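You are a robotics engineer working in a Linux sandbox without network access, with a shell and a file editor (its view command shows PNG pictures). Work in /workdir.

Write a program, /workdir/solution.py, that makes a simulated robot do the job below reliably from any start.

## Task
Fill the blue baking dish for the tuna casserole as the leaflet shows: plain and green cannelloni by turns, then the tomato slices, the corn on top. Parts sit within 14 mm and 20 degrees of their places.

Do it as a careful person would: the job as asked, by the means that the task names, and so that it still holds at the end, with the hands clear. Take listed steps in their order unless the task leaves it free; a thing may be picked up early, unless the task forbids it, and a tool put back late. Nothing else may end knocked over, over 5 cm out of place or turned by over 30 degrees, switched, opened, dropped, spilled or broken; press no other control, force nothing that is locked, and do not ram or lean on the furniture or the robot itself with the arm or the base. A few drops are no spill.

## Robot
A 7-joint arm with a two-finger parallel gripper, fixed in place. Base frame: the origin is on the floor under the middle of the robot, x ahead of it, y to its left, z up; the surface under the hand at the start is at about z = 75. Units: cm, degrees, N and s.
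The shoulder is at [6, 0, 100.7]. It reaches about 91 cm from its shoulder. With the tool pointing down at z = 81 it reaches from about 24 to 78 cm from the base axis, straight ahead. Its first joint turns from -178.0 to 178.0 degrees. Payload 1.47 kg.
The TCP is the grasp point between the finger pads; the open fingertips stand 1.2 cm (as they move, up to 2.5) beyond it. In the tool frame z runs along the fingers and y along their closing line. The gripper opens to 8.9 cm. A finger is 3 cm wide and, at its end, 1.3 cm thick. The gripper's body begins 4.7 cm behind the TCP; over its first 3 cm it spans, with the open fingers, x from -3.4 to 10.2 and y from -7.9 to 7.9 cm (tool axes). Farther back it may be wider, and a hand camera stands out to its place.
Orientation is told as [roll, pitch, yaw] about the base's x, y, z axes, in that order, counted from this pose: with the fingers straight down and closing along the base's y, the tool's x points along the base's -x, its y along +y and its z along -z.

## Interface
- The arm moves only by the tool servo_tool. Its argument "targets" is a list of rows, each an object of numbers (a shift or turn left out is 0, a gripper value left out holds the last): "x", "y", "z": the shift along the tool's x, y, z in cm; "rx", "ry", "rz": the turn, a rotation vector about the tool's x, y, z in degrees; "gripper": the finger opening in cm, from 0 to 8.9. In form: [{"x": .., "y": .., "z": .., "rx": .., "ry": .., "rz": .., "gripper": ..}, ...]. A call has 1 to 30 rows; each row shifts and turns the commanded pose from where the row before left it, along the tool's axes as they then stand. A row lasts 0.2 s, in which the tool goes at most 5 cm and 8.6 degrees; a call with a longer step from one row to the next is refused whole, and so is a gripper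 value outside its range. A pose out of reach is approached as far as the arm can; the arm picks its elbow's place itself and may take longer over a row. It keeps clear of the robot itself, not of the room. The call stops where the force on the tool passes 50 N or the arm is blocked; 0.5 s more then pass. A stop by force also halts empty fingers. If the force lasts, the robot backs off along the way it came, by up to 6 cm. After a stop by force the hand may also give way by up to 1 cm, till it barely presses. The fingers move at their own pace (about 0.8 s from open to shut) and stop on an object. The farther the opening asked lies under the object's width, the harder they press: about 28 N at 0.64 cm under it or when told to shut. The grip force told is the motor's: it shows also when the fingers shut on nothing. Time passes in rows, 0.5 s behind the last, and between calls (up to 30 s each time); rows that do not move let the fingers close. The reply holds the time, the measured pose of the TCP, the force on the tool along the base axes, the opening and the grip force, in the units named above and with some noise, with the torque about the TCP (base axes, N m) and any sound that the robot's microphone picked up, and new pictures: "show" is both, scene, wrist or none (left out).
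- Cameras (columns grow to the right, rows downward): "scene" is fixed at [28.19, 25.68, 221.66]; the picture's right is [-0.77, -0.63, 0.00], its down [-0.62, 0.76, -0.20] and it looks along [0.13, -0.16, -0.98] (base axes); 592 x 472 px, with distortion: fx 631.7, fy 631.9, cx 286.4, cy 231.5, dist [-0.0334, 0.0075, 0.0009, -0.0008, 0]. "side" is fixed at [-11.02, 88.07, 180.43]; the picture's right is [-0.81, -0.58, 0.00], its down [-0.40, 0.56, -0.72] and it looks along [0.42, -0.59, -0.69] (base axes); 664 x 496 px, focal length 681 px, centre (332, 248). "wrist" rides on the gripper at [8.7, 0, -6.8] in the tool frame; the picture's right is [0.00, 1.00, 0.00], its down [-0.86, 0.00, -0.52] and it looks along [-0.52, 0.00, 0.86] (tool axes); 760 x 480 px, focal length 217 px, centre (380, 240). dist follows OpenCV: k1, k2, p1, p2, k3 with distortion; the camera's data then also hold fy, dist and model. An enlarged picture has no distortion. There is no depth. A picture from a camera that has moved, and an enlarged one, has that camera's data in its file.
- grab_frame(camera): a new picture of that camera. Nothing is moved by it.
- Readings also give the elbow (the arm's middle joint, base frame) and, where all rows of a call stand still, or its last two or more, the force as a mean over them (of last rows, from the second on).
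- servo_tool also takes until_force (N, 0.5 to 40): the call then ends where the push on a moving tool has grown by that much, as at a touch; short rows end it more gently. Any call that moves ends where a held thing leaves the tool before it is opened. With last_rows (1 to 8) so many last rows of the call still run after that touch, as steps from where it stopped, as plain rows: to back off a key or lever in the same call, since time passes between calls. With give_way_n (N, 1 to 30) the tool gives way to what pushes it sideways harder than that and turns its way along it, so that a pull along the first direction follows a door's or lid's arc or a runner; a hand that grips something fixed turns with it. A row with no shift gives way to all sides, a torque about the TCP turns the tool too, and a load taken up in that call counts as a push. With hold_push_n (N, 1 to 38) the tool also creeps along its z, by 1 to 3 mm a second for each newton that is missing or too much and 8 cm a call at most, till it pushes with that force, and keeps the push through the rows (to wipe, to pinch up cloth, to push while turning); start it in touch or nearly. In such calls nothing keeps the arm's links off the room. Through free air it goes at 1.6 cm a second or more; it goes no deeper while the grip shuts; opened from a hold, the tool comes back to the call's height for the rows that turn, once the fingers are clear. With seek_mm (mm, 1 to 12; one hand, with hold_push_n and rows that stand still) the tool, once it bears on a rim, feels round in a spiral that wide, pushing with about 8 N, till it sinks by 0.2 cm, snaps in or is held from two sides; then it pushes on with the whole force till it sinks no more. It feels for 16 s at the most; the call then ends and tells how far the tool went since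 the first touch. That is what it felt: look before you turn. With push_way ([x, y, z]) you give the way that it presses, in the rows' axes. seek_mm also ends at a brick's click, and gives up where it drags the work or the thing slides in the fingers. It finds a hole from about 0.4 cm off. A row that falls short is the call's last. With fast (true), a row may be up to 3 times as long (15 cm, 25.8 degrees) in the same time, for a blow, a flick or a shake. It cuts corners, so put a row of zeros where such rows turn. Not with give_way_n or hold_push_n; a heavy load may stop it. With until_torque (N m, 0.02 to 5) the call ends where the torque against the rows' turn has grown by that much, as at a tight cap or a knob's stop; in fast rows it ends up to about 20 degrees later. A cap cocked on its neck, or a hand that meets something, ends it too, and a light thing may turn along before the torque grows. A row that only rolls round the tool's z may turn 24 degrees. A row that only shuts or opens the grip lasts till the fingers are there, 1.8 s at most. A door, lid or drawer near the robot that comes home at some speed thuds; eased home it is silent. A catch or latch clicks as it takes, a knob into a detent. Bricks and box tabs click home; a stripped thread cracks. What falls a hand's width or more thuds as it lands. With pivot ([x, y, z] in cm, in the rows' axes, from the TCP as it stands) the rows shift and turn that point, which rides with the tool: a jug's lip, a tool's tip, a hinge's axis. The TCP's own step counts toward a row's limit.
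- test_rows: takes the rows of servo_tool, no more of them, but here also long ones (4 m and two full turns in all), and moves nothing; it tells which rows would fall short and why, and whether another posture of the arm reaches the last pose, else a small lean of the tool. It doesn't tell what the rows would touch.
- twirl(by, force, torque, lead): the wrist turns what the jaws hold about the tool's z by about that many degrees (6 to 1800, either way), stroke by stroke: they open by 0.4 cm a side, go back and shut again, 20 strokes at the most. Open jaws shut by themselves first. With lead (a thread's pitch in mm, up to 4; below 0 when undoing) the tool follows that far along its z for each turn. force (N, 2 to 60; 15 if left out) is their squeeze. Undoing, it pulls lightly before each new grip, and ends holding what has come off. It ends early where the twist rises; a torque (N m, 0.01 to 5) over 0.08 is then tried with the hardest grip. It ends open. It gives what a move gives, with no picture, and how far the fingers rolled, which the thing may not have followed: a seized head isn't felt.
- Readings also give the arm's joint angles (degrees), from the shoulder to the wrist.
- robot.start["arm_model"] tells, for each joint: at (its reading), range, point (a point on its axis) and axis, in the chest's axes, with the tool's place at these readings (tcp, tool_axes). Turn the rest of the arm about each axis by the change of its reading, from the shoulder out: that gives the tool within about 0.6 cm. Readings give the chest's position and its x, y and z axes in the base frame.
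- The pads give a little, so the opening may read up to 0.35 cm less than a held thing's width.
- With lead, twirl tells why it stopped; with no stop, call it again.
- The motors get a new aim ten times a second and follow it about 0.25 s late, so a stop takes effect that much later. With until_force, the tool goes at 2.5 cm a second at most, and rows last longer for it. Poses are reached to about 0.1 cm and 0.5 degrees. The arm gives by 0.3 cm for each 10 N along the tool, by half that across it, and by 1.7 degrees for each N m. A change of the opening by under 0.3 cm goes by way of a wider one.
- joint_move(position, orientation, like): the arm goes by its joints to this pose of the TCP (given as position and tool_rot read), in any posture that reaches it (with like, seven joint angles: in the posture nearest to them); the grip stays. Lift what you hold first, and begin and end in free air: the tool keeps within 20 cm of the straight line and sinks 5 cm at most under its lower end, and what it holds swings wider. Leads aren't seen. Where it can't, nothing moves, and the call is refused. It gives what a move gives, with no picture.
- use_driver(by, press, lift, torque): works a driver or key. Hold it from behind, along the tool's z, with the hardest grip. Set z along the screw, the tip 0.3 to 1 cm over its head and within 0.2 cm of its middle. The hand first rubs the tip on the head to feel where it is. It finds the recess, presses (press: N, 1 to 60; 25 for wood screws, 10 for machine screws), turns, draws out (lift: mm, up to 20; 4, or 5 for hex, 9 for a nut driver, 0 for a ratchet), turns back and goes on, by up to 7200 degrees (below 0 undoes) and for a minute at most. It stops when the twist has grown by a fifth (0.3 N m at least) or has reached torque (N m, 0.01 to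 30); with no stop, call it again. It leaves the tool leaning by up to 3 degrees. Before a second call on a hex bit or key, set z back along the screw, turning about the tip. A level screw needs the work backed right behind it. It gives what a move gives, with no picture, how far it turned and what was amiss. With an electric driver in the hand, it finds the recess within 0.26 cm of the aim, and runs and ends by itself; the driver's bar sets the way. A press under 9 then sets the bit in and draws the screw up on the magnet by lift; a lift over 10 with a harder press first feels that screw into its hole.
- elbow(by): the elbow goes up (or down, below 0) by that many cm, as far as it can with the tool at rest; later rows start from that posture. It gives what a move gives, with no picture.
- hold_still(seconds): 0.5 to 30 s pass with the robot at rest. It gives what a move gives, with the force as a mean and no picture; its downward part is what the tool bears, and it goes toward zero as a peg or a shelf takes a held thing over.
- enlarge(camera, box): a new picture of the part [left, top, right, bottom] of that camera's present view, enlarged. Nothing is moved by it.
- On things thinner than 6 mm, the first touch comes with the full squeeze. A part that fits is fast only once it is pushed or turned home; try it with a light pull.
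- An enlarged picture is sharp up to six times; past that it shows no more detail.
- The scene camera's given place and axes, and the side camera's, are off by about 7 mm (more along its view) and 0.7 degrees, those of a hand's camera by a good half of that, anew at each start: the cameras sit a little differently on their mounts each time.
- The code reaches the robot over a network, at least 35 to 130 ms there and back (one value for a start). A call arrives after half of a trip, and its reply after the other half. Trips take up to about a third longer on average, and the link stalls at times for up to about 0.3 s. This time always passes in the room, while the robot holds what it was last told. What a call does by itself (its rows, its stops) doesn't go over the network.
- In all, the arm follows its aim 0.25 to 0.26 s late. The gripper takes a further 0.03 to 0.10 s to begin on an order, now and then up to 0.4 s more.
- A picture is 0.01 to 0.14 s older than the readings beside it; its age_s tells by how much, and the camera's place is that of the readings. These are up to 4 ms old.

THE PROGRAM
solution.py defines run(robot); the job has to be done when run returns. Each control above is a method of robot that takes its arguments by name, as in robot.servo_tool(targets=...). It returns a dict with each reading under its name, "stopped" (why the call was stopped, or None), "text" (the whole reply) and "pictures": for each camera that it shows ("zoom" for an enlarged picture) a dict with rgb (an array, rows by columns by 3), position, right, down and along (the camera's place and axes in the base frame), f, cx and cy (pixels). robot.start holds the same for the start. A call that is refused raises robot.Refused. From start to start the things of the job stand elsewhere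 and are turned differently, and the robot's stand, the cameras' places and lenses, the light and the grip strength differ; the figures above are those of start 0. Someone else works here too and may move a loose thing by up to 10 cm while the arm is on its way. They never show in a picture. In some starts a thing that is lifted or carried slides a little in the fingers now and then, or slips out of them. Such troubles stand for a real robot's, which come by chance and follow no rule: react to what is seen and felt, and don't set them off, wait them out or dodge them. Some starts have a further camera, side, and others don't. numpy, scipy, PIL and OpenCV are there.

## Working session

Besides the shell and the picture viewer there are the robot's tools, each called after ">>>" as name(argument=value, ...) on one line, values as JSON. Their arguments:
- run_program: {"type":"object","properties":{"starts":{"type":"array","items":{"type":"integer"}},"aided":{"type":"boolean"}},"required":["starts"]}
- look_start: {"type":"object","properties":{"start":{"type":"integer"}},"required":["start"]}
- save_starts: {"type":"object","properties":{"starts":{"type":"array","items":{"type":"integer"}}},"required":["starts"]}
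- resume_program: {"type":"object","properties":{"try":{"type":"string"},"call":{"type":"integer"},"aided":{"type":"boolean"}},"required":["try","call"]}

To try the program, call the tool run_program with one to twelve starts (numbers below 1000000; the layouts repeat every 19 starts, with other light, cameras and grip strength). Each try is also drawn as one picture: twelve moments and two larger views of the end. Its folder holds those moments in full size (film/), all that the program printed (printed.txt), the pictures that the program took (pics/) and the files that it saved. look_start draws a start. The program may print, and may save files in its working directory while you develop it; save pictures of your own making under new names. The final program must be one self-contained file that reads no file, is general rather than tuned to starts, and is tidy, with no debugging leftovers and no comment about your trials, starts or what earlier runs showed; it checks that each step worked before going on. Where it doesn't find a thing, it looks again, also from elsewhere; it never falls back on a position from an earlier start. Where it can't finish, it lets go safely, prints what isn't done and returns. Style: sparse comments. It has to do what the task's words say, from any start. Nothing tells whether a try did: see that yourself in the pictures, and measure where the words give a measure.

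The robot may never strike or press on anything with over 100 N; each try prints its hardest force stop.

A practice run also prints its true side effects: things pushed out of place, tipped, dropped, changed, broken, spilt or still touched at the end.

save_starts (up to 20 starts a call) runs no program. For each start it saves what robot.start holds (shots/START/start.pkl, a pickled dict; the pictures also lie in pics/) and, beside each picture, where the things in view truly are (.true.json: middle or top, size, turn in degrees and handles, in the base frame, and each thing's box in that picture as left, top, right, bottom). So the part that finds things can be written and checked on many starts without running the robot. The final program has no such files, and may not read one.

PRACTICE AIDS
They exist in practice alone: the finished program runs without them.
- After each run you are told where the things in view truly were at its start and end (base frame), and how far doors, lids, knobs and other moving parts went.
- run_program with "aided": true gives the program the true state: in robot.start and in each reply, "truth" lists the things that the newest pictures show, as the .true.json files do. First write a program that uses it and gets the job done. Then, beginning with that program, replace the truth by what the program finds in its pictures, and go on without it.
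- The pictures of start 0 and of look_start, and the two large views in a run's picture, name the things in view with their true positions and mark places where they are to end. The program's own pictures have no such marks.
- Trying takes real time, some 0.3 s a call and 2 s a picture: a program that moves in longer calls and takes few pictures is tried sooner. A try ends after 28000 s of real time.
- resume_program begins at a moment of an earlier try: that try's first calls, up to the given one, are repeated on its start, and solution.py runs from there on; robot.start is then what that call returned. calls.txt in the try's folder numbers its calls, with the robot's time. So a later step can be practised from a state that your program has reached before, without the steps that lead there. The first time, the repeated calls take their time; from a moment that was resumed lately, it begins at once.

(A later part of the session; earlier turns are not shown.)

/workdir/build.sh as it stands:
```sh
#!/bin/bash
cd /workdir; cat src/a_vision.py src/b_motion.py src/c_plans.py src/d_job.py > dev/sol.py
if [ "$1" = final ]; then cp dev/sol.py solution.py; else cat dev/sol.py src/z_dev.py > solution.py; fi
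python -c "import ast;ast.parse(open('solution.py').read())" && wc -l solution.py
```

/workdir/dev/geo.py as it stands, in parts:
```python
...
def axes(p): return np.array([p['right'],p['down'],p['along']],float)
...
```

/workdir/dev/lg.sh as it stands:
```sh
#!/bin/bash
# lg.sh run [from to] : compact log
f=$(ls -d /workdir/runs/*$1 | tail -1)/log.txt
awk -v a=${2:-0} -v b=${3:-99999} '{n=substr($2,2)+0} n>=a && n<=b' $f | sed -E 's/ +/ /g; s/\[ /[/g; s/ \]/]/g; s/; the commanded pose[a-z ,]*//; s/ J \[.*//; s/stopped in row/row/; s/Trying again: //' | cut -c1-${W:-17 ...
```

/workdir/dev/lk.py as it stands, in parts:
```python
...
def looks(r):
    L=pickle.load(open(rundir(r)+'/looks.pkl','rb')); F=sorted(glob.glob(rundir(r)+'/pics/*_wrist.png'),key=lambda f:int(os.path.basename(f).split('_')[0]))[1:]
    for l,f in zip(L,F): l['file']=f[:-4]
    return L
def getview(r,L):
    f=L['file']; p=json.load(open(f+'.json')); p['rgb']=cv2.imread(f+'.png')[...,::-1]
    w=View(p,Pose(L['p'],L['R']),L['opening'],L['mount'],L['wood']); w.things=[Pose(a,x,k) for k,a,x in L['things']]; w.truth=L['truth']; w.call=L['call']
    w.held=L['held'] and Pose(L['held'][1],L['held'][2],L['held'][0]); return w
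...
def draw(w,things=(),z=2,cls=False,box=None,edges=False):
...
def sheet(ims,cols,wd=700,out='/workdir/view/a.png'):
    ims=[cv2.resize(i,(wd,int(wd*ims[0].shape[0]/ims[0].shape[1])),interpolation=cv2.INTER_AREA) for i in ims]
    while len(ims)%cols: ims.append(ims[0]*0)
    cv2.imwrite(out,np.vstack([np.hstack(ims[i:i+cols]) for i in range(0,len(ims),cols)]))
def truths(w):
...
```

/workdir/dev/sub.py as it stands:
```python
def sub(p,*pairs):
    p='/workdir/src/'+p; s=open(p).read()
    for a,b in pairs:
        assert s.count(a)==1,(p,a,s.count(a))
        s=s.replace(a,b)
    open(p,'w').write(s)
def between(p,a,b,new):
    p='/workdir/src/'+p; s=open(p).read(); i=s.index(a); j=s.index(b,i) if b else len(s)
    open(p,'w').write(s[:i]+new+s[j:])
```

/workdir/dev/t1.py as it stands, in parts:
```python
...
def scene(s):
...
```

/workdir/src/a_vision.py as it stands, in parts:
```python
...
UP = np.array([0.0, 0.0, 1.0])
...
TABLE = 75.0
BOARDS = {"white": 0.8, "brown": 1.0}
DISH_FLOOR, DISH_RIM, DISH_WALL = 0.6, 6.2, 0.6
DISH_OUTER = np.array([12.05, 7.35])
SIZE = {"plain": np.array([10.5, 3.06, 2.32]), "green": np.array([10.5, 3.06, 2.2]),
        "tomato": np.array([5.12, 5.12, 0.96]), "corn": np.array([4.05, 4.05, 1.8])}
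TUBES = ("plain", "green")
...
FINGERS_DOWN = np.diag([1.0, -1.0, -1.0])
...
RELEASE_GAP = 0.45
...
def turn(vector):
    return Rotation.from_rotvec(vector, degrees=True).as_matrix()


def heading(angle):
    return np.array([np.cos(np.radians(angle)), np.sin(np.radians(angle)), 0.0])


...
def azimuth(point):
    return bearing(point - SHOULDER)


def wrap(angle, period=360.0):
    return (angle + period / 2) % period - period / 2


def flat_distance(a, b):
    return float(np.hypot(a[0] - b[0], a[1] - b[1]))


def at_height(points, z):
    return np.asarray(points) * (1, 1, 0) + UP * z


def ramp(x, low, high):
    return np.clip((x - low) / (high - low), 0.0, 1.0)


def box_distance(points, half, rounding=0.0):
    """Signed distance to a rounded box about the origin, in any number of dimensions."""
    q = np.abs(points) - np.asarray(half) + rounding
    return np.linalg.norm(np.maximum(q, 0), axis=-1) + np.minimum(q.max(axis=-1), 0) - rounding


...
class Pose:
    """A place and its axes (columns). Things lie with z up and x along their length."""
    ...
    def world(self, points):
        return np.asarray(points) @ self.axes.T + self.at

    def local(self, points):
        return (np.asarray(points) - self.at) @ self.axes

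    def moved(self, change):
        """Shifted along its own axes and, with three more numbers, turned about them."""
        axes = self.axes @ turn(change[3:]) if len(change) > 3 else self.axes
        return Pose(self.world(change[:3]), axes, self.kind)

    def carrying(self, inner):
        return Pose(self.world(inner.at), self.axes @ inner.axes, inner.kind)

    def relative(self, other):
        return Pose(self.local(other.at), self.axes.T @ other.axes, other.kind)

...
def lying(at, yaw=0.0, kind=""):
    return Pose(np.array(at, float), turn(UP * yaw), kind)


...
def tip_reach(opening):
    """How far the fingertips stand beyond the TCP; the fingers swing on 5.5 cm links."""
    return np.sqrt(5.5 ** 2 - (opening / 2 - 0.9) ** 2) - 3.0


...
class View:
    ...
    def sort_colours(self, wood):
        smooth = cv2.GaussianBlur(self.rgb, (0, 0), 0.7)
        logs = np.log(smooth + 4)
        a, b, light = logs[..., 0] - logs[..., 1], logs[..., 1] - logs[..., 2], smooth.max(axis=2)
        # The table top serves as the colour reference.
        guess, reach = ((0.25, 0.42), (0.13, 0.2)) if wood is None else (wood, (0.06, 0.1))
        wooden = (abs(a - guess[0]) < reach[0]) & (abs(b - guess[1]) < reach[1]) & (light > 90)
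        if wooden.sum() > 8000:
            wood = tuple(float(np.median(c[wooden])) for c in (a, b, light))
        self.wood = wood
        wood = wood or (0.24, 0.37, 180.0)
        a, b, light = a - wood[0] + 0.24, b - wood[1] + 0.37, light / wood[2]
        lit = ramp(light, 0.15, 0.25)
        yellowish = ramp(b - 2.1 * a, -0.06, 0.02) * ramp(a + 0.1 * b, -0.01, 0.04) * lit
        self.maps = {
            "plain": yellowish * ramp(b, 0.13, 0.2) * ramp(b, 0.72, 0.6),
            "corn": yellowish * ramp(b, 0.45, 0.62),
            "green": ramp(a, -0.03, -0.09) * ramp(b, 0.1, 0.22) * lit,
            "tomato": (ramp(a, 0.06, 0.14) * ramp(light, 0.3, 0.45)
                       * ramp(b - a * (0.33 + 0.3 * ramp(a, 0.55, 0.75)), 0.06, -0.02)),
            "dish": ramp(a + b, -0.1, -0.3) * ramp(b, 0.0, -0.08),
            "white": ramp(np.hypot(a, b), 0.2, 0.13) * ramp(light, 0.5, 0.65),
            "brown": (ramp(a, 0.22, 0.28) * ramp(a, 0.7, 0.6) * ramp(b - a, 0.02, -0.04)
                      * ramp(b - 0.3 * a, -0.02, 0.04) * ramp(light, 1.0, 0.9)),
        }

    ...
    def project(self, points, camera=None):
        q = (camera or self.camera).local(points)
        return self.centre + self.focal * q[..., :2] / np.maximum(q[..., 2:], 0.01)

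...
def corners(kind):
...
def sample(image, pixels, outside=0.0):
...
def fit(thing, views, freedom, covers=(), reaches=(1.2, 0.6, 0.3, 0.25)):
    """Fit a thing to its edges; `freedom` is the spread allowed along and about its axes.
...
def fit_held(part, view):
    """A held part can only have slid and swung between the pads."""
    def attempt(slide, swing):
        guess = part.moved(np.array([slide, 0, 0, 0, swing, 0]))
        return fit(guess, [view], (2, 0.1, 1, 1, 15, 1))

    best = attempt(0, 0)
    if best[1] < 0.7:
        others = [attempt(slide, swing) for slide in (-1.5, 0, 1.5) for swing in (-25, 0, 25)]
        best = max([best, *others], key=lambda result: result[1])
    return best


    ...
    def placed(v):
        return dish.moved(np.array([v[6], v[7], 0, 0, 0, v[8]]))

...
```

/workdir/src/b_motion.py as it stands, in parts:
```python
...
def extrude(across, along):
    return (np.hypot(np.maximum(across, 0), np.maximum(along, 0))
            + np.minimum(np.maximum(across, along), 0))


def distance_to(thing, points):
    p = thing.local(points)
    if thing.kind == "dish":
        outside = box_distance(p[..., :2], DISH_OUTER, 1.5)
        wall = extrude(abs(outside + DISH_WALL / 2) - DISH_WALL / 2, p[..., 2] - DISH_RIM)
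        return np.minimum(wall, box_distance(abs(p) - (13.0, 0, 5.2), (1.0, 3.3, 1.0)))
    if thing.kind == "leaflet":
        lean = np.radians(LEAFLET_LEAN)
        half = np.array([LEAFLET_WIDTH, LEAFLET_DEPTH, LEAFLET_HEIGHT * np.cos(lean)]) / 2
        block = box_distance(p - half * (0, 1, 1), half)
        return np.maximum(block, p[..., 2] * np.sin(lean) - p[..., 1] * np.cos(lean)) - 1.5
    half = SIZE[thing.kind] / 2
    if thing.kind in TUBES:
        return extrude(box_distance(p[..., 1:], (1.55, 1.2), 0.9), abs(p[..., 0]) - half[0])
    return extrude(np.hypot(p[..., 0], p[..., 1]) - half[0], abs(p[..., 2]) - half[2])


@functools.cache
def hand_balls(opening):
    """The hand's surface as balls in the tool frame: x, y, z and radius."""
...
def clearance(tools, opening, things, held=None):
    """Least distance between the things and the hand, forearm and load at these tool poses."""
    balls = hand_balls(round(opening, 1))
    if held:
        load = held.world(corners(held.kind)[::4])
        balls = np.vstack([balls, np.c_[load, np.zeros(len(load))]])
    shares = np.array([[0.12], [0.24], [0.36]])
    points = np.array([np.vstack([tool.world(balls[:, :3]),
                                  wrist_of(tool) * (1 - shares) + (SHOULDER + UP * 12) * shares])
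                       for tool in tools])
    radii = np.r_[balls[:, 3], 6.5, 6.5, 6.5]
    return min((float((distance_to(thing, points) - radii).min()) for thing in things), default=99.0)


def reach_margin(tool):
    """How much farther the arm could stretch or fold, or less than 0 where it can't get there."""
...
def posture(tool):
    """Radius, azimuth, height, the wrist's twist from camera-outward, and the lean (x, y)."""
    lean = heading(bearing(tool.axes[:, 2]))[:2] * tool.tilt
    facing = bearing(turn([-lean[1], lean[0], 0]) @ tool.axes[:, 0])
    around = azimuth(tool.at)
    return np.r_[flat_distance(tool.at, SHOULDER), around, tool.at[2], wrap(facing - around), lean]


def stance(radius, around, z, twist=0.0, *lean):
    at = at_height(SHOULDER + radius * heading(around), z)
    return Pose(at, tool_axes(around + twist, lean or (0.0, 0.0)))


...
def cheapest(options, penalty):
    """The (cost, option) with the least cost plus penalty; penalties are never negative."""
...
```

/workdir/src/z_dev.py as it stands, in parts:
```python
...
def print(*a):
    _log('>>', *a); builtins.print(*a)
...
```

```bash
cd /workdir; for r in runs/00[5-9]*; do [ -f $r/log.txt ] && grep -B2 -A1 "left the tool" $r/log.txt | sed -E 's/ +/ /g; s/; the commanded pose[a-z ,]*//' | cut -c1-190 | sed "s/^/$(basename $r) /"; done; cat runs/009_start40/calls.txt | sed -n 1,3p | cut -c1-200; ls runs/009_start40
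```

```text
008_start14  120 #64 feel short 0.17 off [ 0.11 -0.18] F [-1.0, -0.5, 1.4] touch
008_start14  122 #66 grip 1.60 -> 2.70 28.1 F [0.7, -0.3, 1.9]
008_start14  123 #67 STOP stopped in row 3: the held thing left the tool[51.4 -2.71 81.77] [0.7, 0.4, 0.5] 1.62
008_start14  123 #67 >> Trying again: the green part slipped out.
009_start40  114 #65 feel short -0.04 off [-0.03 -0.05] F [0.8, 0.2, 0.0] 
009_start40  116 #66 grip 1.60 -> 3.11 24.8 F [-0.6, 0.1, 0.3]
009_start40  119 #68 STOP stopped in row 8: the held thing left the tool[44. 9.58 86.47] [0.8, -3.1, -0.1] 1.62
009_start40  119 #68 >> Trying again: the plain part slipped out.
009_start40 --
009_start40  280 #167 feel short 0.02 off [-0.05 -0.04] F [-1.0, -0.4, -0.2] 
009_start40  282 #168 grip 1.60 -> 3.19 24.6 F [0.2, 1.1, 0.7]
009_start40  285 #170 STOP stopped in row 1: the held thing left the tool[53.24 23.12 86.48] [1.1, -2.0, -0.3] 1.65
009_start40  285 #170 >> Trying again: the green part slipped out.
009_start40 --
009_start40  427 #247 feel short -0.07 off [-0.03 0.02] F [0.6, -0.1, 0.6] 
009_start40  429 #248 grip 1.60 -> 3.14 25.1 F [-1.8, -0.2, 0.3]
009_start40  431 #249 STOP stopped in row 4: the held thing left the tool[52.77 24.51 86.57] [0.7, -0.1, -0.2] 1.59
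009_start40  431 #249 >> Trying again: the green part slipped out.
009_start40  431 #250 STOP stopped in row 1: the held thing left the tool[52.96 24.32 86.63] [0.8, -1.2, 0.6] 1.59
009_start40  431 #250 >> Trying again: stopped in row 1: the held thing left the tool.
009_start40  435 #252 SEE p0.6,-0.3,0.2/1(0.6) g0.7,-0.1,0.4/1(0.5) p0.5,-0.1,0.3/1(0.5) g0.5,0.0,0.4/3(0.6) p0.4,0.1,0.3/1(0.5)
009_start40 --
009_start40  573 #328 grip 1.60 -> 3.13 24.7 F [-0.1, 0.4, -0.7]
009_start40  575 #329 >> Trying again: the green part slipped out.
009_start40  575 #330 STOP stopped in row 1: the held thing left the tool[49.94 27.32 86.69] [1.4, -0.5, 2.5] 1.62
009_start40  575 #330 >> The hand couldn't withdraw fully: stopped in row 1: the held thing left the tool.
009_start40  575 #330 >> Not done: cannelloni (1 places), tomato slices (6 places), corn (6 places).
009_start51  147 #84 feel short 0.08 off [0.01 0.02] F [0.1, 0.8, -1.2] 
009_start51  148 #85 grip 1.60 -> 3.11 22.0 F [-0.7, 0.5, -0.4]
009_start51  150 #86 STOP stopped in row 4: the held thing left the tool[12.93 74.48 86.47] [-0.5, 0.8, 0.3] 1.61
009_start51  150 #86 >> Trying again: the green part slipped out.
009_start51  151 #87 STOP stopped in row 1: the held thing left the tool[12.82 74.42 86.47] [0.4, 1.0, 0.7] 1.61
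009_start51  151 #87 >> Trying again: stopped in row 1: the held thing left the tool.
009_start51  154 #89 SEE p0.4,-0.0,-0.1/2(0.4) g0.3,-0.1,0.3/1(0.1) p0.0,0.2,0.1/1(0.3)
1 1.5 s servo_tool
2 5.7 s joint_move
3 6.4 s servo_tool
calls.txt
film
film.png
log.txt
looks.pkl
pics
printed.txt
solution.py
```

```bash
cd /workdir; dev/lg.sh 009_start46 86 112; python - <<'E'
import cv2,glob,numpy as np
for d in sorted(glob.glob('runs/00[789]*')):
    F=sorted(glob.glob(d+'/pics/*_wrist.png'))[1:]
    s=np.array([[(im[...,2]>=252).mean(),(im[...,1]>=252).mean(),np.median(im[...,2])] for im in map(cv2.imread,F[::2])])
    print(d[5:],len(F),'Rsat mean %.2f max %.2f Gsat max %.2f medR %.0f..%.0f'%(s[:,0].mean(),s[:,0].max(),s[:,1].max(),s[:,2].min(),s[:,2].max()))
E
```

```text
 159 #86 PUT [1.75 0.] at [1.98 0. 3.6] tilt 0 fall 1.8 held [0.11 0.16 2.05] post [42. 11. 1. 0.]
 163 #87 feel short -0.02 off [0.02 -0.07] F [0.4, 0.0, -0.6] 
 165 #88 grip 3.52 -> 3.51 0.1 F [-0.2, -0.2, -0.7]
 168 #91 SEE p0.8,-0.1,0.3/1(0.6) g0.8,0.2,0.8/3(0.6) p0.4,-0.1,0.3/1(0.4) g0.1,0.0,0.5/4(0.2)
 174 #95 PICK plain [36.63 21.94 77.35] tilt 0 err [0.13 0.17 -0.15] yaw -0 tilt 0/0 post [38. -34. 0. 0.] 4.9
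 180 #98 feel short 0.08 off [0.11 -0.1] F [0.0, -0.1, 0.7] 
 181 #99 grip 1.60 -> 3.09 27.8 F [-0.2, -0.1, 0.2]
 186 #102 held change [-0.03 0.15 -0.05] 1 share 0.97
 186 #102 over: dish [0.03 0.15 0.] yaw 1 tilt 0/0 | held [0.17 0.18 -0.03] yaw -0 tilt 1/0
 188 #104 PUT [5.25 0.] at [5.19 0. 3.8] tilt 0 fall 2.0 held [-0.08 0.15 2.11] post [43. 15. 1. -0.]
 192 #105 feel short -0.01 off [-0.13 0.11] F [-0.3, -0.3, -1.3] 
 194 #106 grip 3.54 -> 3.50 0.0 F [0.0, 0.7, -0.1]
 197 #109 SEE p0.8,-0.1,0.3/1(0.6) g0.9,0.2,0.8/3(0.6) p0.4,-0.1,0.3/1(0.4) g0.2,0.1,0.7/6(0.2) p-0.0,-0.2,0.3/2(0.2)
007_start19 12 Rsat mean 0.00 max 0.02 Gsat max 0.01 medR 111..159
007_start20 10 Rsat mean 0.00 max 0.00 Gsat max 0.00 medR 87..133
007_start21 12 Rsat mean 0.00 max 0.01 Gsat max 0.00 medR 92..157
007_start22 12 Rsat mean 0.01 max 0.07 Gsat max 0.02 medR 143..171
007_start23 10 Rsat mean 0.00 max 0.00 Gsat max 0.00 medR 119..157
007_start24 11 Rsat mean 0.00 max 0.00 Gsat max 0.00 medR 134..148
007_start26 11 Rsat mean 0.00 max 0.00 Gsat max 0.00 medR 94..168
007_start28 11 Rsat mean 0.00 max 0.00 Gsat max 0.00 medR 113..158
007_start32 8 Rsat mean 0.11 max 0.17 Gsat max 0.16 medR 137..168
007_start34 9 Rsat mean 0.02 max 0.04 Gsat max 0.00 medR 121..158
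007_start36 11 Rsat mean 0.06 max 0.24 Gsat max 0.13 medR 148..201
007_start37 11 Rsat mean 0.00 max 0.00 Gsat max 0.00 medR 70..132
008_start14 60 Rsat mean 0.01 max 0.12 Gsat max 0.10 medR 101..172
009_start38 82 Rsat mean 0.02 max 0.08 Gsat max 0.06 medR 87..171
009_start40 71 Rsat mean 0.00 max 0.05 Gsat max 0.02 medR 88..179
009_start41 84 Rsat mean 0.00 max 0.00 Gsat max 0.00 medR 62..157
009_start46 61 Rsat mean 0.03 max 0.13 Gsat max 0.09 medR 124..196
009_start47 86 Rsat mean 0.01 max 0.10 Gsat max 0.08 medR 80..178
009_start48 93 Rsat mean 0.14 max 0.28 Gsat max 0.16 medR 115..227
009_start51 97 Rsat mean 0.02 max 0.16 Gsat max 0.14 medR 102..197
009_start53 100 Rsat mean 0.00 max 0.04 Gsat max 0.03 medR 115..182
```

```bash
cd /workdir/dev; python - <<'E'
from lk import *
L=looks('009_start48'); S=[(cv2.imread(l['file']+'.png')[...,2]>=252).mean() for l in L]
idx=np.argsort(S)[::-1][[0,6]]
ws=[getview('009_start48',L[i]) for i in idx]; print([w.call for w in ws],[w.wood for w in ws])
sheet([draw(w,[],1,c) for w in ws for c in (False,True)],2,760)
for w in ws:
    for t in truths(w):
        if t.kind in SIZE:
            p=w.project(t.at+UP*SIZE[t.kind][2]/2+ (0,1.5*(t.kind not in TUBES),0))
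            if 0<p[0]<760 and 0<p[1]<480: print(w.call,t.kind,p.round(),sample(w.rgb,p[None])[0].round())
E
```

```text
[98, 157] [(0.24789094924926758, 0.33303213119506836, 253.14230346679688), (0.28269433975219727, 0.39463186264038086, 206.49330139160156)]
98 plain [381. 265.] [255. 241. 188.]
98 green [455. 225.] [165. 188. 112.]
98 plain [396. 401.] [ 64.  77. 109.]
98 green [394. 407.] [134. 160. 210.]
98 plain [398. 389.] [59. 63. 77.]
98 green [398. 395.] [14. 21. 36.]
98 tomato [306. 445.] [18. 10.  7.]
98 corn [390. 427.] [ 56.  82. 133.]
98 tomato [358. 432.] [183. 164. 202.]
98 corn [300. 422.] [14.  8.  7.]
98 tomato [330. 448.] [209. 150. 115.]
98 corn [420. 418.] [27. 50. 87.]
98 tomato [358. 439.] [100. 112. 160.]
98 corn [440. 416.] [172. 138. 107.]
98 tomato [318. 458.] [191. 149. 106.]
157 tomato [359. 249.] [254.  90.  68.]
157 corn [119. 280.] [232. 201.  79.]
157 tomato [522. 139.] [255. 254. 254.]
157 tomato [706. 169.] [255.  91.  69.]
```

View /workdir/view/a.png

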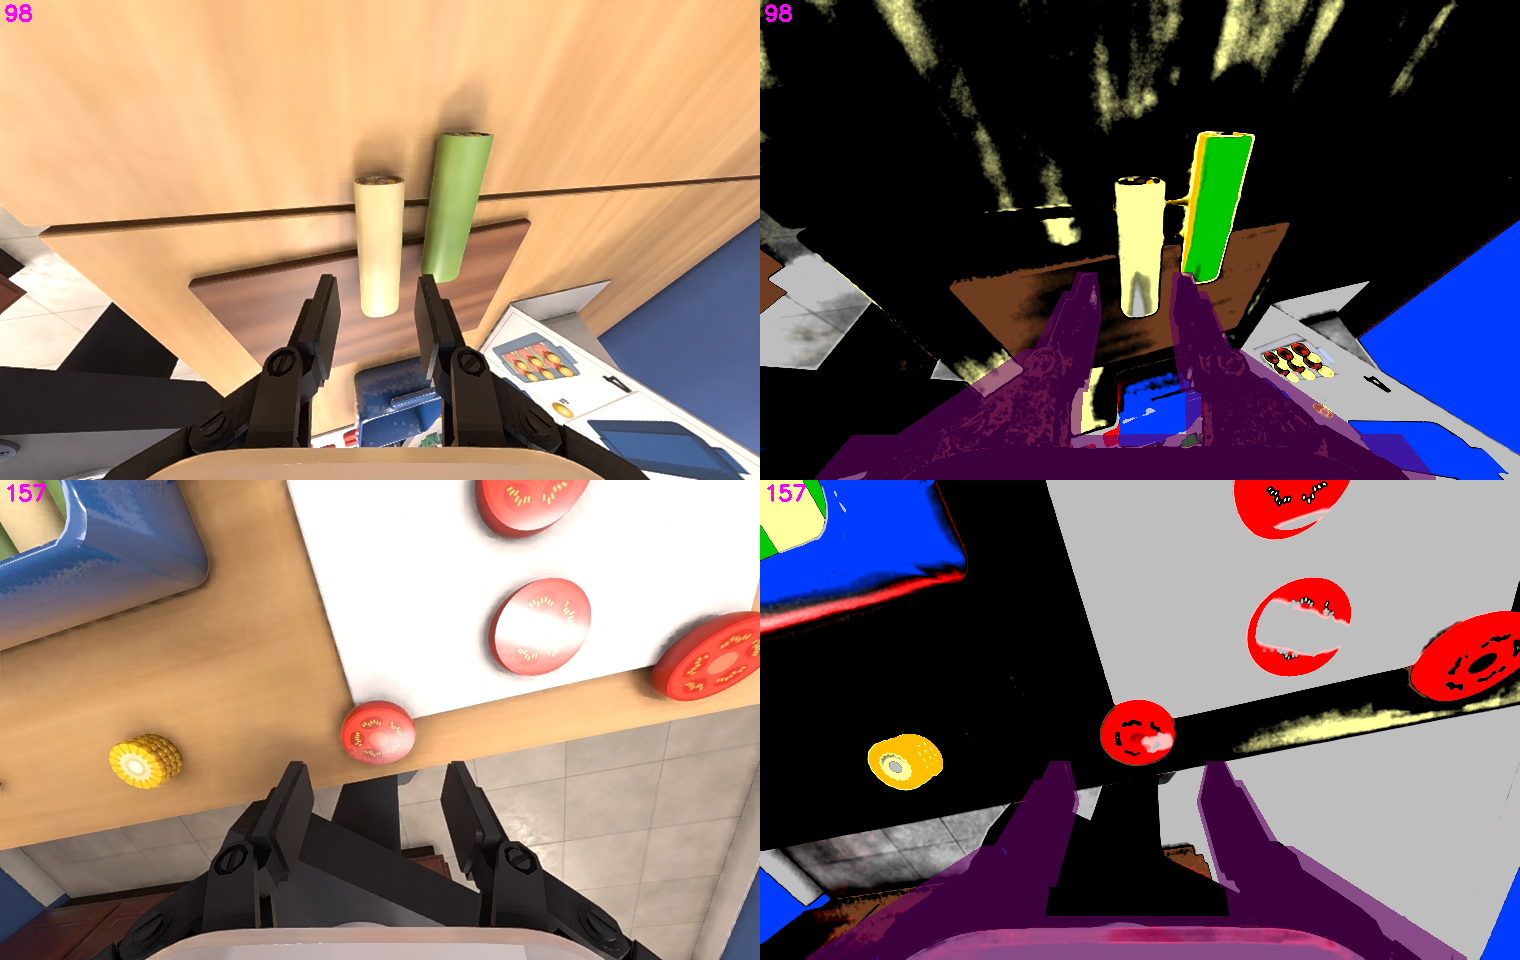

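```bash
cd /workdir/dev; cp -r ../src ../src_v1; python - <<'E'
from sub import *
sub('a_vision.py',
('''DISH_FLOOR, DISH_RIM, DISH_WALL = 0.6, 6.2, 0.6
DISH_OUTER = np.array([12.05, 7.35])
''','''DISH_RIM = 6.2
DISH_OUTER, DISH_INNER = np.array([12.05, 7.35]), np.array([11.45, 6.6])
'''),
('''        self.maps = {
            "plain": yellowish * ramp(b, 0.13, 0.2) * ramp(b, 0.72, 0.6),
''','''        overexposed_wood = ramp(smooth[..., 0], 246, 252) * ramp(smooth[..., 1], 230, 220)
        self.maps = {
            "plain": yellowish * ramp(b, 0.13, 0.2) * ramp(b, 0.72, 0.6) * (1 - overexposed_wood),
'''),
('''    def attempt(slide, swing):
        guess = part.moved(np.array([slide, 0, 0, 0, swing, 0]))
        return fit(guess, [view], (2, 0.1, 1, 1, 15, 1))

    best = attempt(0, 0)
    if best[1] < 0.7:
        others = [attempt(slide, swing) for slide in (-1.5, 0, 1.5) for swing in (-25, 0, 25)]
        best = max([best, *others], key=lambda result: result[1])
    return best
''','''    unmoved = fit(part, [view], (0.4, 0.1, 0.2, 1, 3, 1), reaches=(0.5, 0.3, 0.25))
    if unmoved[1] > 0.8:
        return unmoved
    guesses = [part.moved(np.array([slide, 0, 0, 0, swing, 0]))
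               for slide in (0, -1.5, 1.5) for swing in (0, -25, 25)]
    slid = max((fit(guess, [view], (2, 0.1, 1, 1, 15, 1)) for guess in guesses), key=lambda result: result[1])
    return slid if slid[1] > unmoved[1] + 0.1 else unmoved
'''))
sub('b_motion.py',
('''        outside = box_distance(p[..., :2], DISH_OUTER, 1.5)
        wall = extrude(abs(outside + DISH_WALL / 2) - DISH_WALL / 2, p[..., 2] - DISH_RIM)
''','''        across = np.maximum(box_distance(p[..., :2], DISH_OUTER, 1.5), -box_distance(p[..., :2], DISH_INNER, 0.9))
        wall = extrude(across, p[..., 2] - DISH_RIM)
'''),
('''@functools.cache
def hand_balls''','''def within(dish, points):
    return box_distance(dish.local(points)[..., :2], DISH_OUTER, 1.5) < -0.3


@functools.cache
def hand_balls'''),
('''        load = held.world(corners(held.kind)[::4])
''','''        load = held.world(np.vstack([corners(held.kind)[::6] * (share, 1, 1) for share in (1.0, 0.6, 0.2)]))
'''))
E
cat > /workdir/src/c_plans.py <<'E'


# ---------------------------------------------------------------- planning

def gripped_width(kind):
    return 3.1 if kind in TUBES else float(SIZE[kind][0]) + 0.05


def level_axes(part):
    """The part's axes without the roll and slight tilt that pictures can't tell."""
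    if part.tilt < 4:
        return turn(UP * part.yaw)
    if part.kind not in TUBES:
        return part.axes
    x = part.axes[:, 0]
    y = heading(part.yaw + 90)
    return np.column_stack([x, y, np.cross(x, y)])


def board_tops(views, points):
    """Height of the table, or of a cutting board on it, under each point."""
    tops = np.full(len(points), TABLE)
    for view, (colour, thickness) in itertools.product(views, BOARDS.items()):
        pixels = view.project(at_height(points, TABLE + thickness))
        board = sample(view.maps[colour], pixels) * (1 - sample(view.hand, pixels, 1.0))
        tops[board > 0.5] = TABLE + thickness
    return tops


def surroundings(point, things):
    """The dish and leaflet, and the parts near the point."""
    return ([thing for thing in things if thing.kind not in SIZE],
            [thing for thing in things if thing.kind in SIZE and distance_to(thing, point) < 16])


def fingertips(opening):
    return np.array([(x, side * (opening / 2 + out), tip_reach(opening))
                     for x in (-1.5, 0, 1.5) for side in (-1, 1) for out in (0.0, 0.75)])


@functools.cache
def grasp_options(kind):
    """Ways to hold a part, as (cost, (tool pose in the part's frame, opening on the way in))."""
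    width, options = gripped_width(kind), []
    if kind in TUBES:
        choices = itertools.product((0, 180), (0, -10, 10, -20, 20, -30, 30), (0, -7, 7, -14, 14, -19, 19, -24, 24),
                                    (0, -1.5, 1.5, -3, 3, -4.2, 4.2, -5.2, 5.2))
    else:
        choices = itertools.product(range(0, 360, 15), (0, -10, 10, -20, 20, -30, 30, 38, 45, 50), [0], [0])
    for spin, pitch, roll, shift in choices:
        sine, cosine = np.sin(np.radians(pitch)), np.cos(np.radians(pitch))
        if kind in TUBES:
            aside, depth = 0.0, 0.5 - 0.6 * abs(sine)
        else:
            # A slanted pad takes a slice near its low corner, which stays above the table.
            aside = np.clip(-3 * sine, -1.0, 1.0)
            depth = (SIZE[kind][2] / 2 - 0.2 - (1.5 - abs(aside)) * abs(sine)) / cosine
        hand = turn(UP * spin) @ FINGERS_DOWN @ turn([0, pitch, 0]) @ turn([roll, 0, 0])
        tool = Pose((shift, 0, 0) - hand @ (aside, 0, tip_reach(width) - depth), hand)
        cost = 0.03 * abs(pitch) + 0.05 * abs(roll) + 0.3 * abs(shift) + max(0.0, abs(shift) - 3)
        options += [(cost + extra, (tool, round(width + slack, 1))) for slack, extra in ((1.8, 0.0), (1.1, 0.6))]
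    return options


def plan_grasp(part, things, views, present, failed):
    """The (cost, (tool pose, opening)) of the safest grasp, turning little from `present`."""
    walls, parts = surroundings(part.at, things)
    dish = next(wall for wall in walls if wall.kind == "dish")
    frame, width, twist = Pose(part.at, level_axes(part)), gripped_width(part.kind), posture(present)[3]
    floor = min(part.at[2] - SIZE[part.kind][2] / 2, TABLE + 1.0)

    def penalty(option):
        tool, opening = frame.carrying(option[0]), option[1]
        tips = tool.world(np.vstack([fingertips(opening), fingertips(width)]))
        astride = (within(dish, tips) != within(dish, part.at)) & (tips[:, 2] < TABLE + DISH_RIM)
        if astride.any() or min(reach_margin(tool), reach_margin(tool.moved(UP * -10))) < 0:
            return np.inf
        way_in = [tool.moved(UP * -back) for back in (0, 0.6, 1.2, 2.5, 4.5, 7, 10)]
        room = min(clearance(way_in, opening, walls), clearance([tool], width, walls))
        if room < 0:
            return np.inf
        room = min(room, clearance(way_in, opening, parts))
        if room < -0.3:
            return np.inf
        tops = board_tops(views, tips)
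        tops[(tops > TABLE) & (tops < floor + 0.4) & (part.tilt < 4)] = floor
        sunk = max(0.0, float((tops - tips[:, 2]).max()))
        repeats = sum(flat_distance(tool.at, old.at) < 2.5 and abs(tool.axes[:, 1] @ old.axes[:, 1]) > 0.9
                      for old in failed)
        own = posture(tool)[3]
        return (6 * max(0.0, 0.8 - room) ** 2 + 0.1 * max(0.0, 3.0 - room) + 4 * sunk + 2 * repeats
                + 0.5 * max(0.0, 1.2 - reach_margin(tool)) + (own / 120) ** 4 + 0.003 * abs(own - twist))

    cost, option = cheapest(grasp_options(part.kind), penalty)
    return cost, option and (frame.carrying(option[0]), option[1])


def as_gripped(tool, part):
    """The part in the tool frame once the pads have centred and squared it."""
    held = tool.relative(Pose(part.at, level_axes(part), part.kind))
    up = held.axes[:, 2]
    x = np.cross((0, 1, 0), up)
    x /= np.linalg.norm(x)
    return Pose(held.at * (1, 0, 1), np.column_stack([x, np.cross(up, x), up]), part.kind)


def plan_lift(tool, held, things):
    """Where to take the part first: a little up, and out from under anything that overhangs it."""
    walls, parts = surroundings(tool.at, things)
    width = gripped_width(held.kind)
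    wanted = min(0.8, clearance([tool], width, walls, held) - 0.1)

    def penalty(shift):
        out = [Pose(tool.at + shift * share, tool.axes) for share in (0.3, 0.6, 1.0)]
        away = [out[-1].moved(UP * -back) for back in np.arange(0.8, 8, 0.8)]
        return (50 * max(0.0, wanted - clearance(out, width, walls, held))
                + 50 * max(0.0, min(wanted, 0.0) - clearance(away, width, walls, held))
                + (shift[:2].any() and 2 * max(0.0, 1.5 - clearance(away, width, walls + parts, held))))

    shifts = [(0.0, UP * 1.0)] + [(length, UP * 1.0 + length * heading(angle))
                                  for length in (1.5, 3.0, 4.5, 6.5) for angle in range(0, 360, 30)]
    return Pose(tool.at + cheapest(shifts, penalty)[1], tool.axes)


def plan_release(aim, held, things, present):
    """The (cost, (tool pose, fall)) that lets the held part go low and close to its aim."""
    tube = held.kind in TUBES
    if tube:
        spins, swings = (0, 180), itertools.product((0, -4, 4, -7, 7, -10, 10), (0, -7, 7))
        shifts, falls = [(0, 0)], np.arange(0, 2.5, 0.2)
    else:
        spins, swings = range(0, 360, 15), [(0, 0), (-5, 0), (5, 0), (0, -8), (0, 8)]
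        shifts, falls = itertools.product((-0.5, -0.25, 0, 0.25, 0.5), repeat=2), (0, 0.3, 0.6)
    opening, twist = gripped_width(held.kind) + RELEASE_GAP, posture(present)[3]
    walls, parts = surroundings(aim.at, things)
    beside = [] if tube else [part for part in parts if part.at[2] > aim.at[2] - 0.7]
    arrived = flat_distance(present.at, aim.at) < 4

    places = []
    for x, y in shifts:
        place = aim.world((x, y, 0))
        gap = min((distance_to(part, at_height(place, part.at[2])) for part in beside), default=9.0)
        crowding = max(0.0, SIZE[held.kind][0] / 2 + 0.2 - gap) if beside else 0.0
        places.append((2 * np.hypot(x, y) + 4 * (x * x + y * y) + 12 * crowding, place))

    options = []
    for (roll, pitch), spin in itertools.product(swings, spins):
        hand = aim.axes @ turn(UP * spin) @ held.axes.T @ turn([roll, pitch, 0])
        offset = hand @ held.at
        tool = Pose(aim.at - offset, hand)
        if reach_margin(tool) < 1.0:
            continue
        own = posture(tool)[3]
        cost = (0.01 * (roll ** 2 + pitch ** 2) + 0.02 * tool.tilt + (own / 120) ** 4
                + 0.002 * abs(own - twist) + 1.5 * (arrived and abs(own - twist) > 20))
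        options += [(cost + extra + fall * (0.5 if tube else 3), (place - offset, hand, fall))
                    for extra, place in places for fall in falls]

    def penalty(option):
        at, hand, fall = option
        tools = [Pose(at + UP * (fall + rise), hand) for rise in (0, 0.4, 0.8, 2, 3.5, 6)]
        room = clearance(tools, opening, walls)
        return (20 * max(0.0, 0.1 - room) + 4 * max(0.0, (0.4 if tube else 0.8) - room) ** 2
                + 8 * max(0.0, (-0.1 if tube else 0.05) - clearance(tools[:1], opening, parts))
                + max(0.0, 0.5 - clearance(tools[:1], opening, beside)))

    cost, option = cheapest(options, penalty)
    if option is None:
        return cost, None
    at, hand, fall = option
    return cost, (Pose(at + UP * fall, hand), fall)
E
cd /workdir; ./build.sh; cd dev; cat > t2.py <<'E'
from t1 import *
for s in (8,10):
    dish,lf,parts=scene(s); pres=stance(45,azimuth(dish.at),89)
    for p in parts:
        if distance_to(dish,p.at)>5: continue
        T=[dish,lf]+[q for q in parts if q is not p]; t0=time.time()
        c,g=plan_grasp(p,T,[],pres,[]); t1=time.time()
        if g is None: print(s,p.kind,dish.local(p.at),'NONE'); continue
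        held=as_gripped(g[0],p); lift=plan_lift(g[0],held,T)
        print(s,p.kind,dish.local(p.at),'c %.1f'%c,'tool',dish.local(g[0].at),posture(g[0])[3:],g[1],'held',held.at,'lift',(lift.at-g[0].at)@dish.axes,'%.1f %.1f'%(t1-t0,time.time()-t1))
dish,lf,parts=scene(0); pres=stance(45,azimuth(dish.at)+30,89); placed=[]
for x in (-8.45,-5.15,-1.85,1.45,4.75,8.35):
    aim=dish.carrying(lying((x,0,1.8),90,'plain')); held=Pose(np.array([0,0,1.9]),FINGERS_DOWN,'plain'); t0=time.time()
    c,r=plan_release(aim,held,[dish,lf,*placed],pres); placed.append(aim)
    print(x,'c %.1f fall %.1f tilt %.0f'%(c,r[1],r[0].tilt),'wall %.2f'%clearance([r[0]],3.55,[dish]),'%.1fs'%(time.time()-t0))
for k,z,h in (('tomato',3.5,1.9),('corn',4.9,1.6)):
  for x,y in [(x, y) for y in (2.8, -2.8) for x in (-7.0, 7.0, 0.0)]:
    aim=dish.carrying(lying((x*.975,y*1.03,z),0,k)); held=Pose(np.array([0,0,h]),FINGERS_DOWN,k); t0=time.time()
    c,r=plan_release(aim,held,[dish,lf,*placed],pres); q=r[0].carrying(held); placed.append(lying(at_height(q.at,75+z),0,k))
    print(k,x,y,dish.local(q.at),'c %.1f fall %.1f tilt %.0f spin %.0f'%(c,r[1],r[0].tilt,wrap(r[0].yaw-dish.yaw-90,180)),'wall %.2f'%clearance([r[0]],gripped_width(k)+.45,[dish]),'%.1fs'%(time.time()-t0))
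E
python t2.py
```

```text
1355 solution.py
8 green [-13.7  -3.8   1.2] c 6.3 tool [-13.96  -9.74   3.22] [-16.19  19.9   -7.14] 4.9 held [ 4.89 -0.    3.93] lift [-3.  0.  1.] 1.2 0.2
8 corn [11.3 11.5  0.9] c 0.8 tool [11.36 11.68  2.8 ] [-1.6   9.46 -3.26] 5.9 held [-0.52  0.    1.84] lift [0. 0. 1.] 0.4 0.0
-8.45 c 5.3 fall 0.0 tilt 10 wall -0.01 0.4s
-5.15 c 0.9 fall 1.8 tilt 0 wall 2.88 0.1s
-1.85 c 0.9 fall 1.8 tilt 0 wall 4.09 0.1s
1.45 c 0.9 fall 1.8 tilt 0 wall 4.09 0.1s
4.75 c 0.9 fall 1.8 tilt 0 wall 3.19 0.1s
8.35 c 4.0 fall 2.0 tilt 10 wall 0.09 0.6s
tomato -7.0 2.8 [-6.83  2.88  3.5 ] c 0.6 fall 0.0 tilt 0 spin 30 wall 0.42 0.2s
tomato 7.0 2.8 [6.83 2.88 3.5 ] c 0.6 fall 0.0 tilt 0 spin -30 wall 0.42 0.1s
tomato 0.0 2.8 [-0.    2.88  3.5 ] c 0.2 fall 0.0 tilt 0 spin -30 wall 0.64 0.1s
tomato -7.0 -2.8 [-6.83 -2.88  3.5 ] c 0.6 fall 0.0 tilt 0 spin 30 wall 0.42 0.2s
tomato 7.0 -2.8 [ 6.83 -2.88  3.5 ] c 0.6 fall 0.0 tilt 0 spin -30 wall 0.42 0.2s
tomato 0.0 -2.8 [ 0.   -2.88  3.5 ] c 0.2 fall 0.0 tilt 0 spin -30 wall 0.64 0.1s
corn -7.0 2.8 [-6.83  2.88  4.9 ] c 0.0 fall 0.0 tilt 0 spin -0 wall 0.96 0.1s
corn 7.0 2.8 [6.83 2.88 4.9 ] c 0.0 fall 0.0 tilt 0 spin -15 wall 0.82 0.1s
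corn 0.0 2.8 [-0.    2.88  4.9 ] c 0.0 fall 0.0 tilt 0 spin -0 wall 2.22 0.1s
corn -7.0 -2.8 [-6.83 -2.88  4.9 ] c 0.0 fall 0.0 tilt 0 spin 15 wall 0.82 0.1s
corn 7.0 -2.8 [ 6.83 -2.88  4.9 ] c 0.0 fall 0.0 tilt 0 spin -15 wall 0.82 0.1s
corn 0.0 -2.8 [ 0.   -2.88  4.9 ] c 0.0 fall 0.0 tilt 0 spin -0 wall 2.22 0.1s
```

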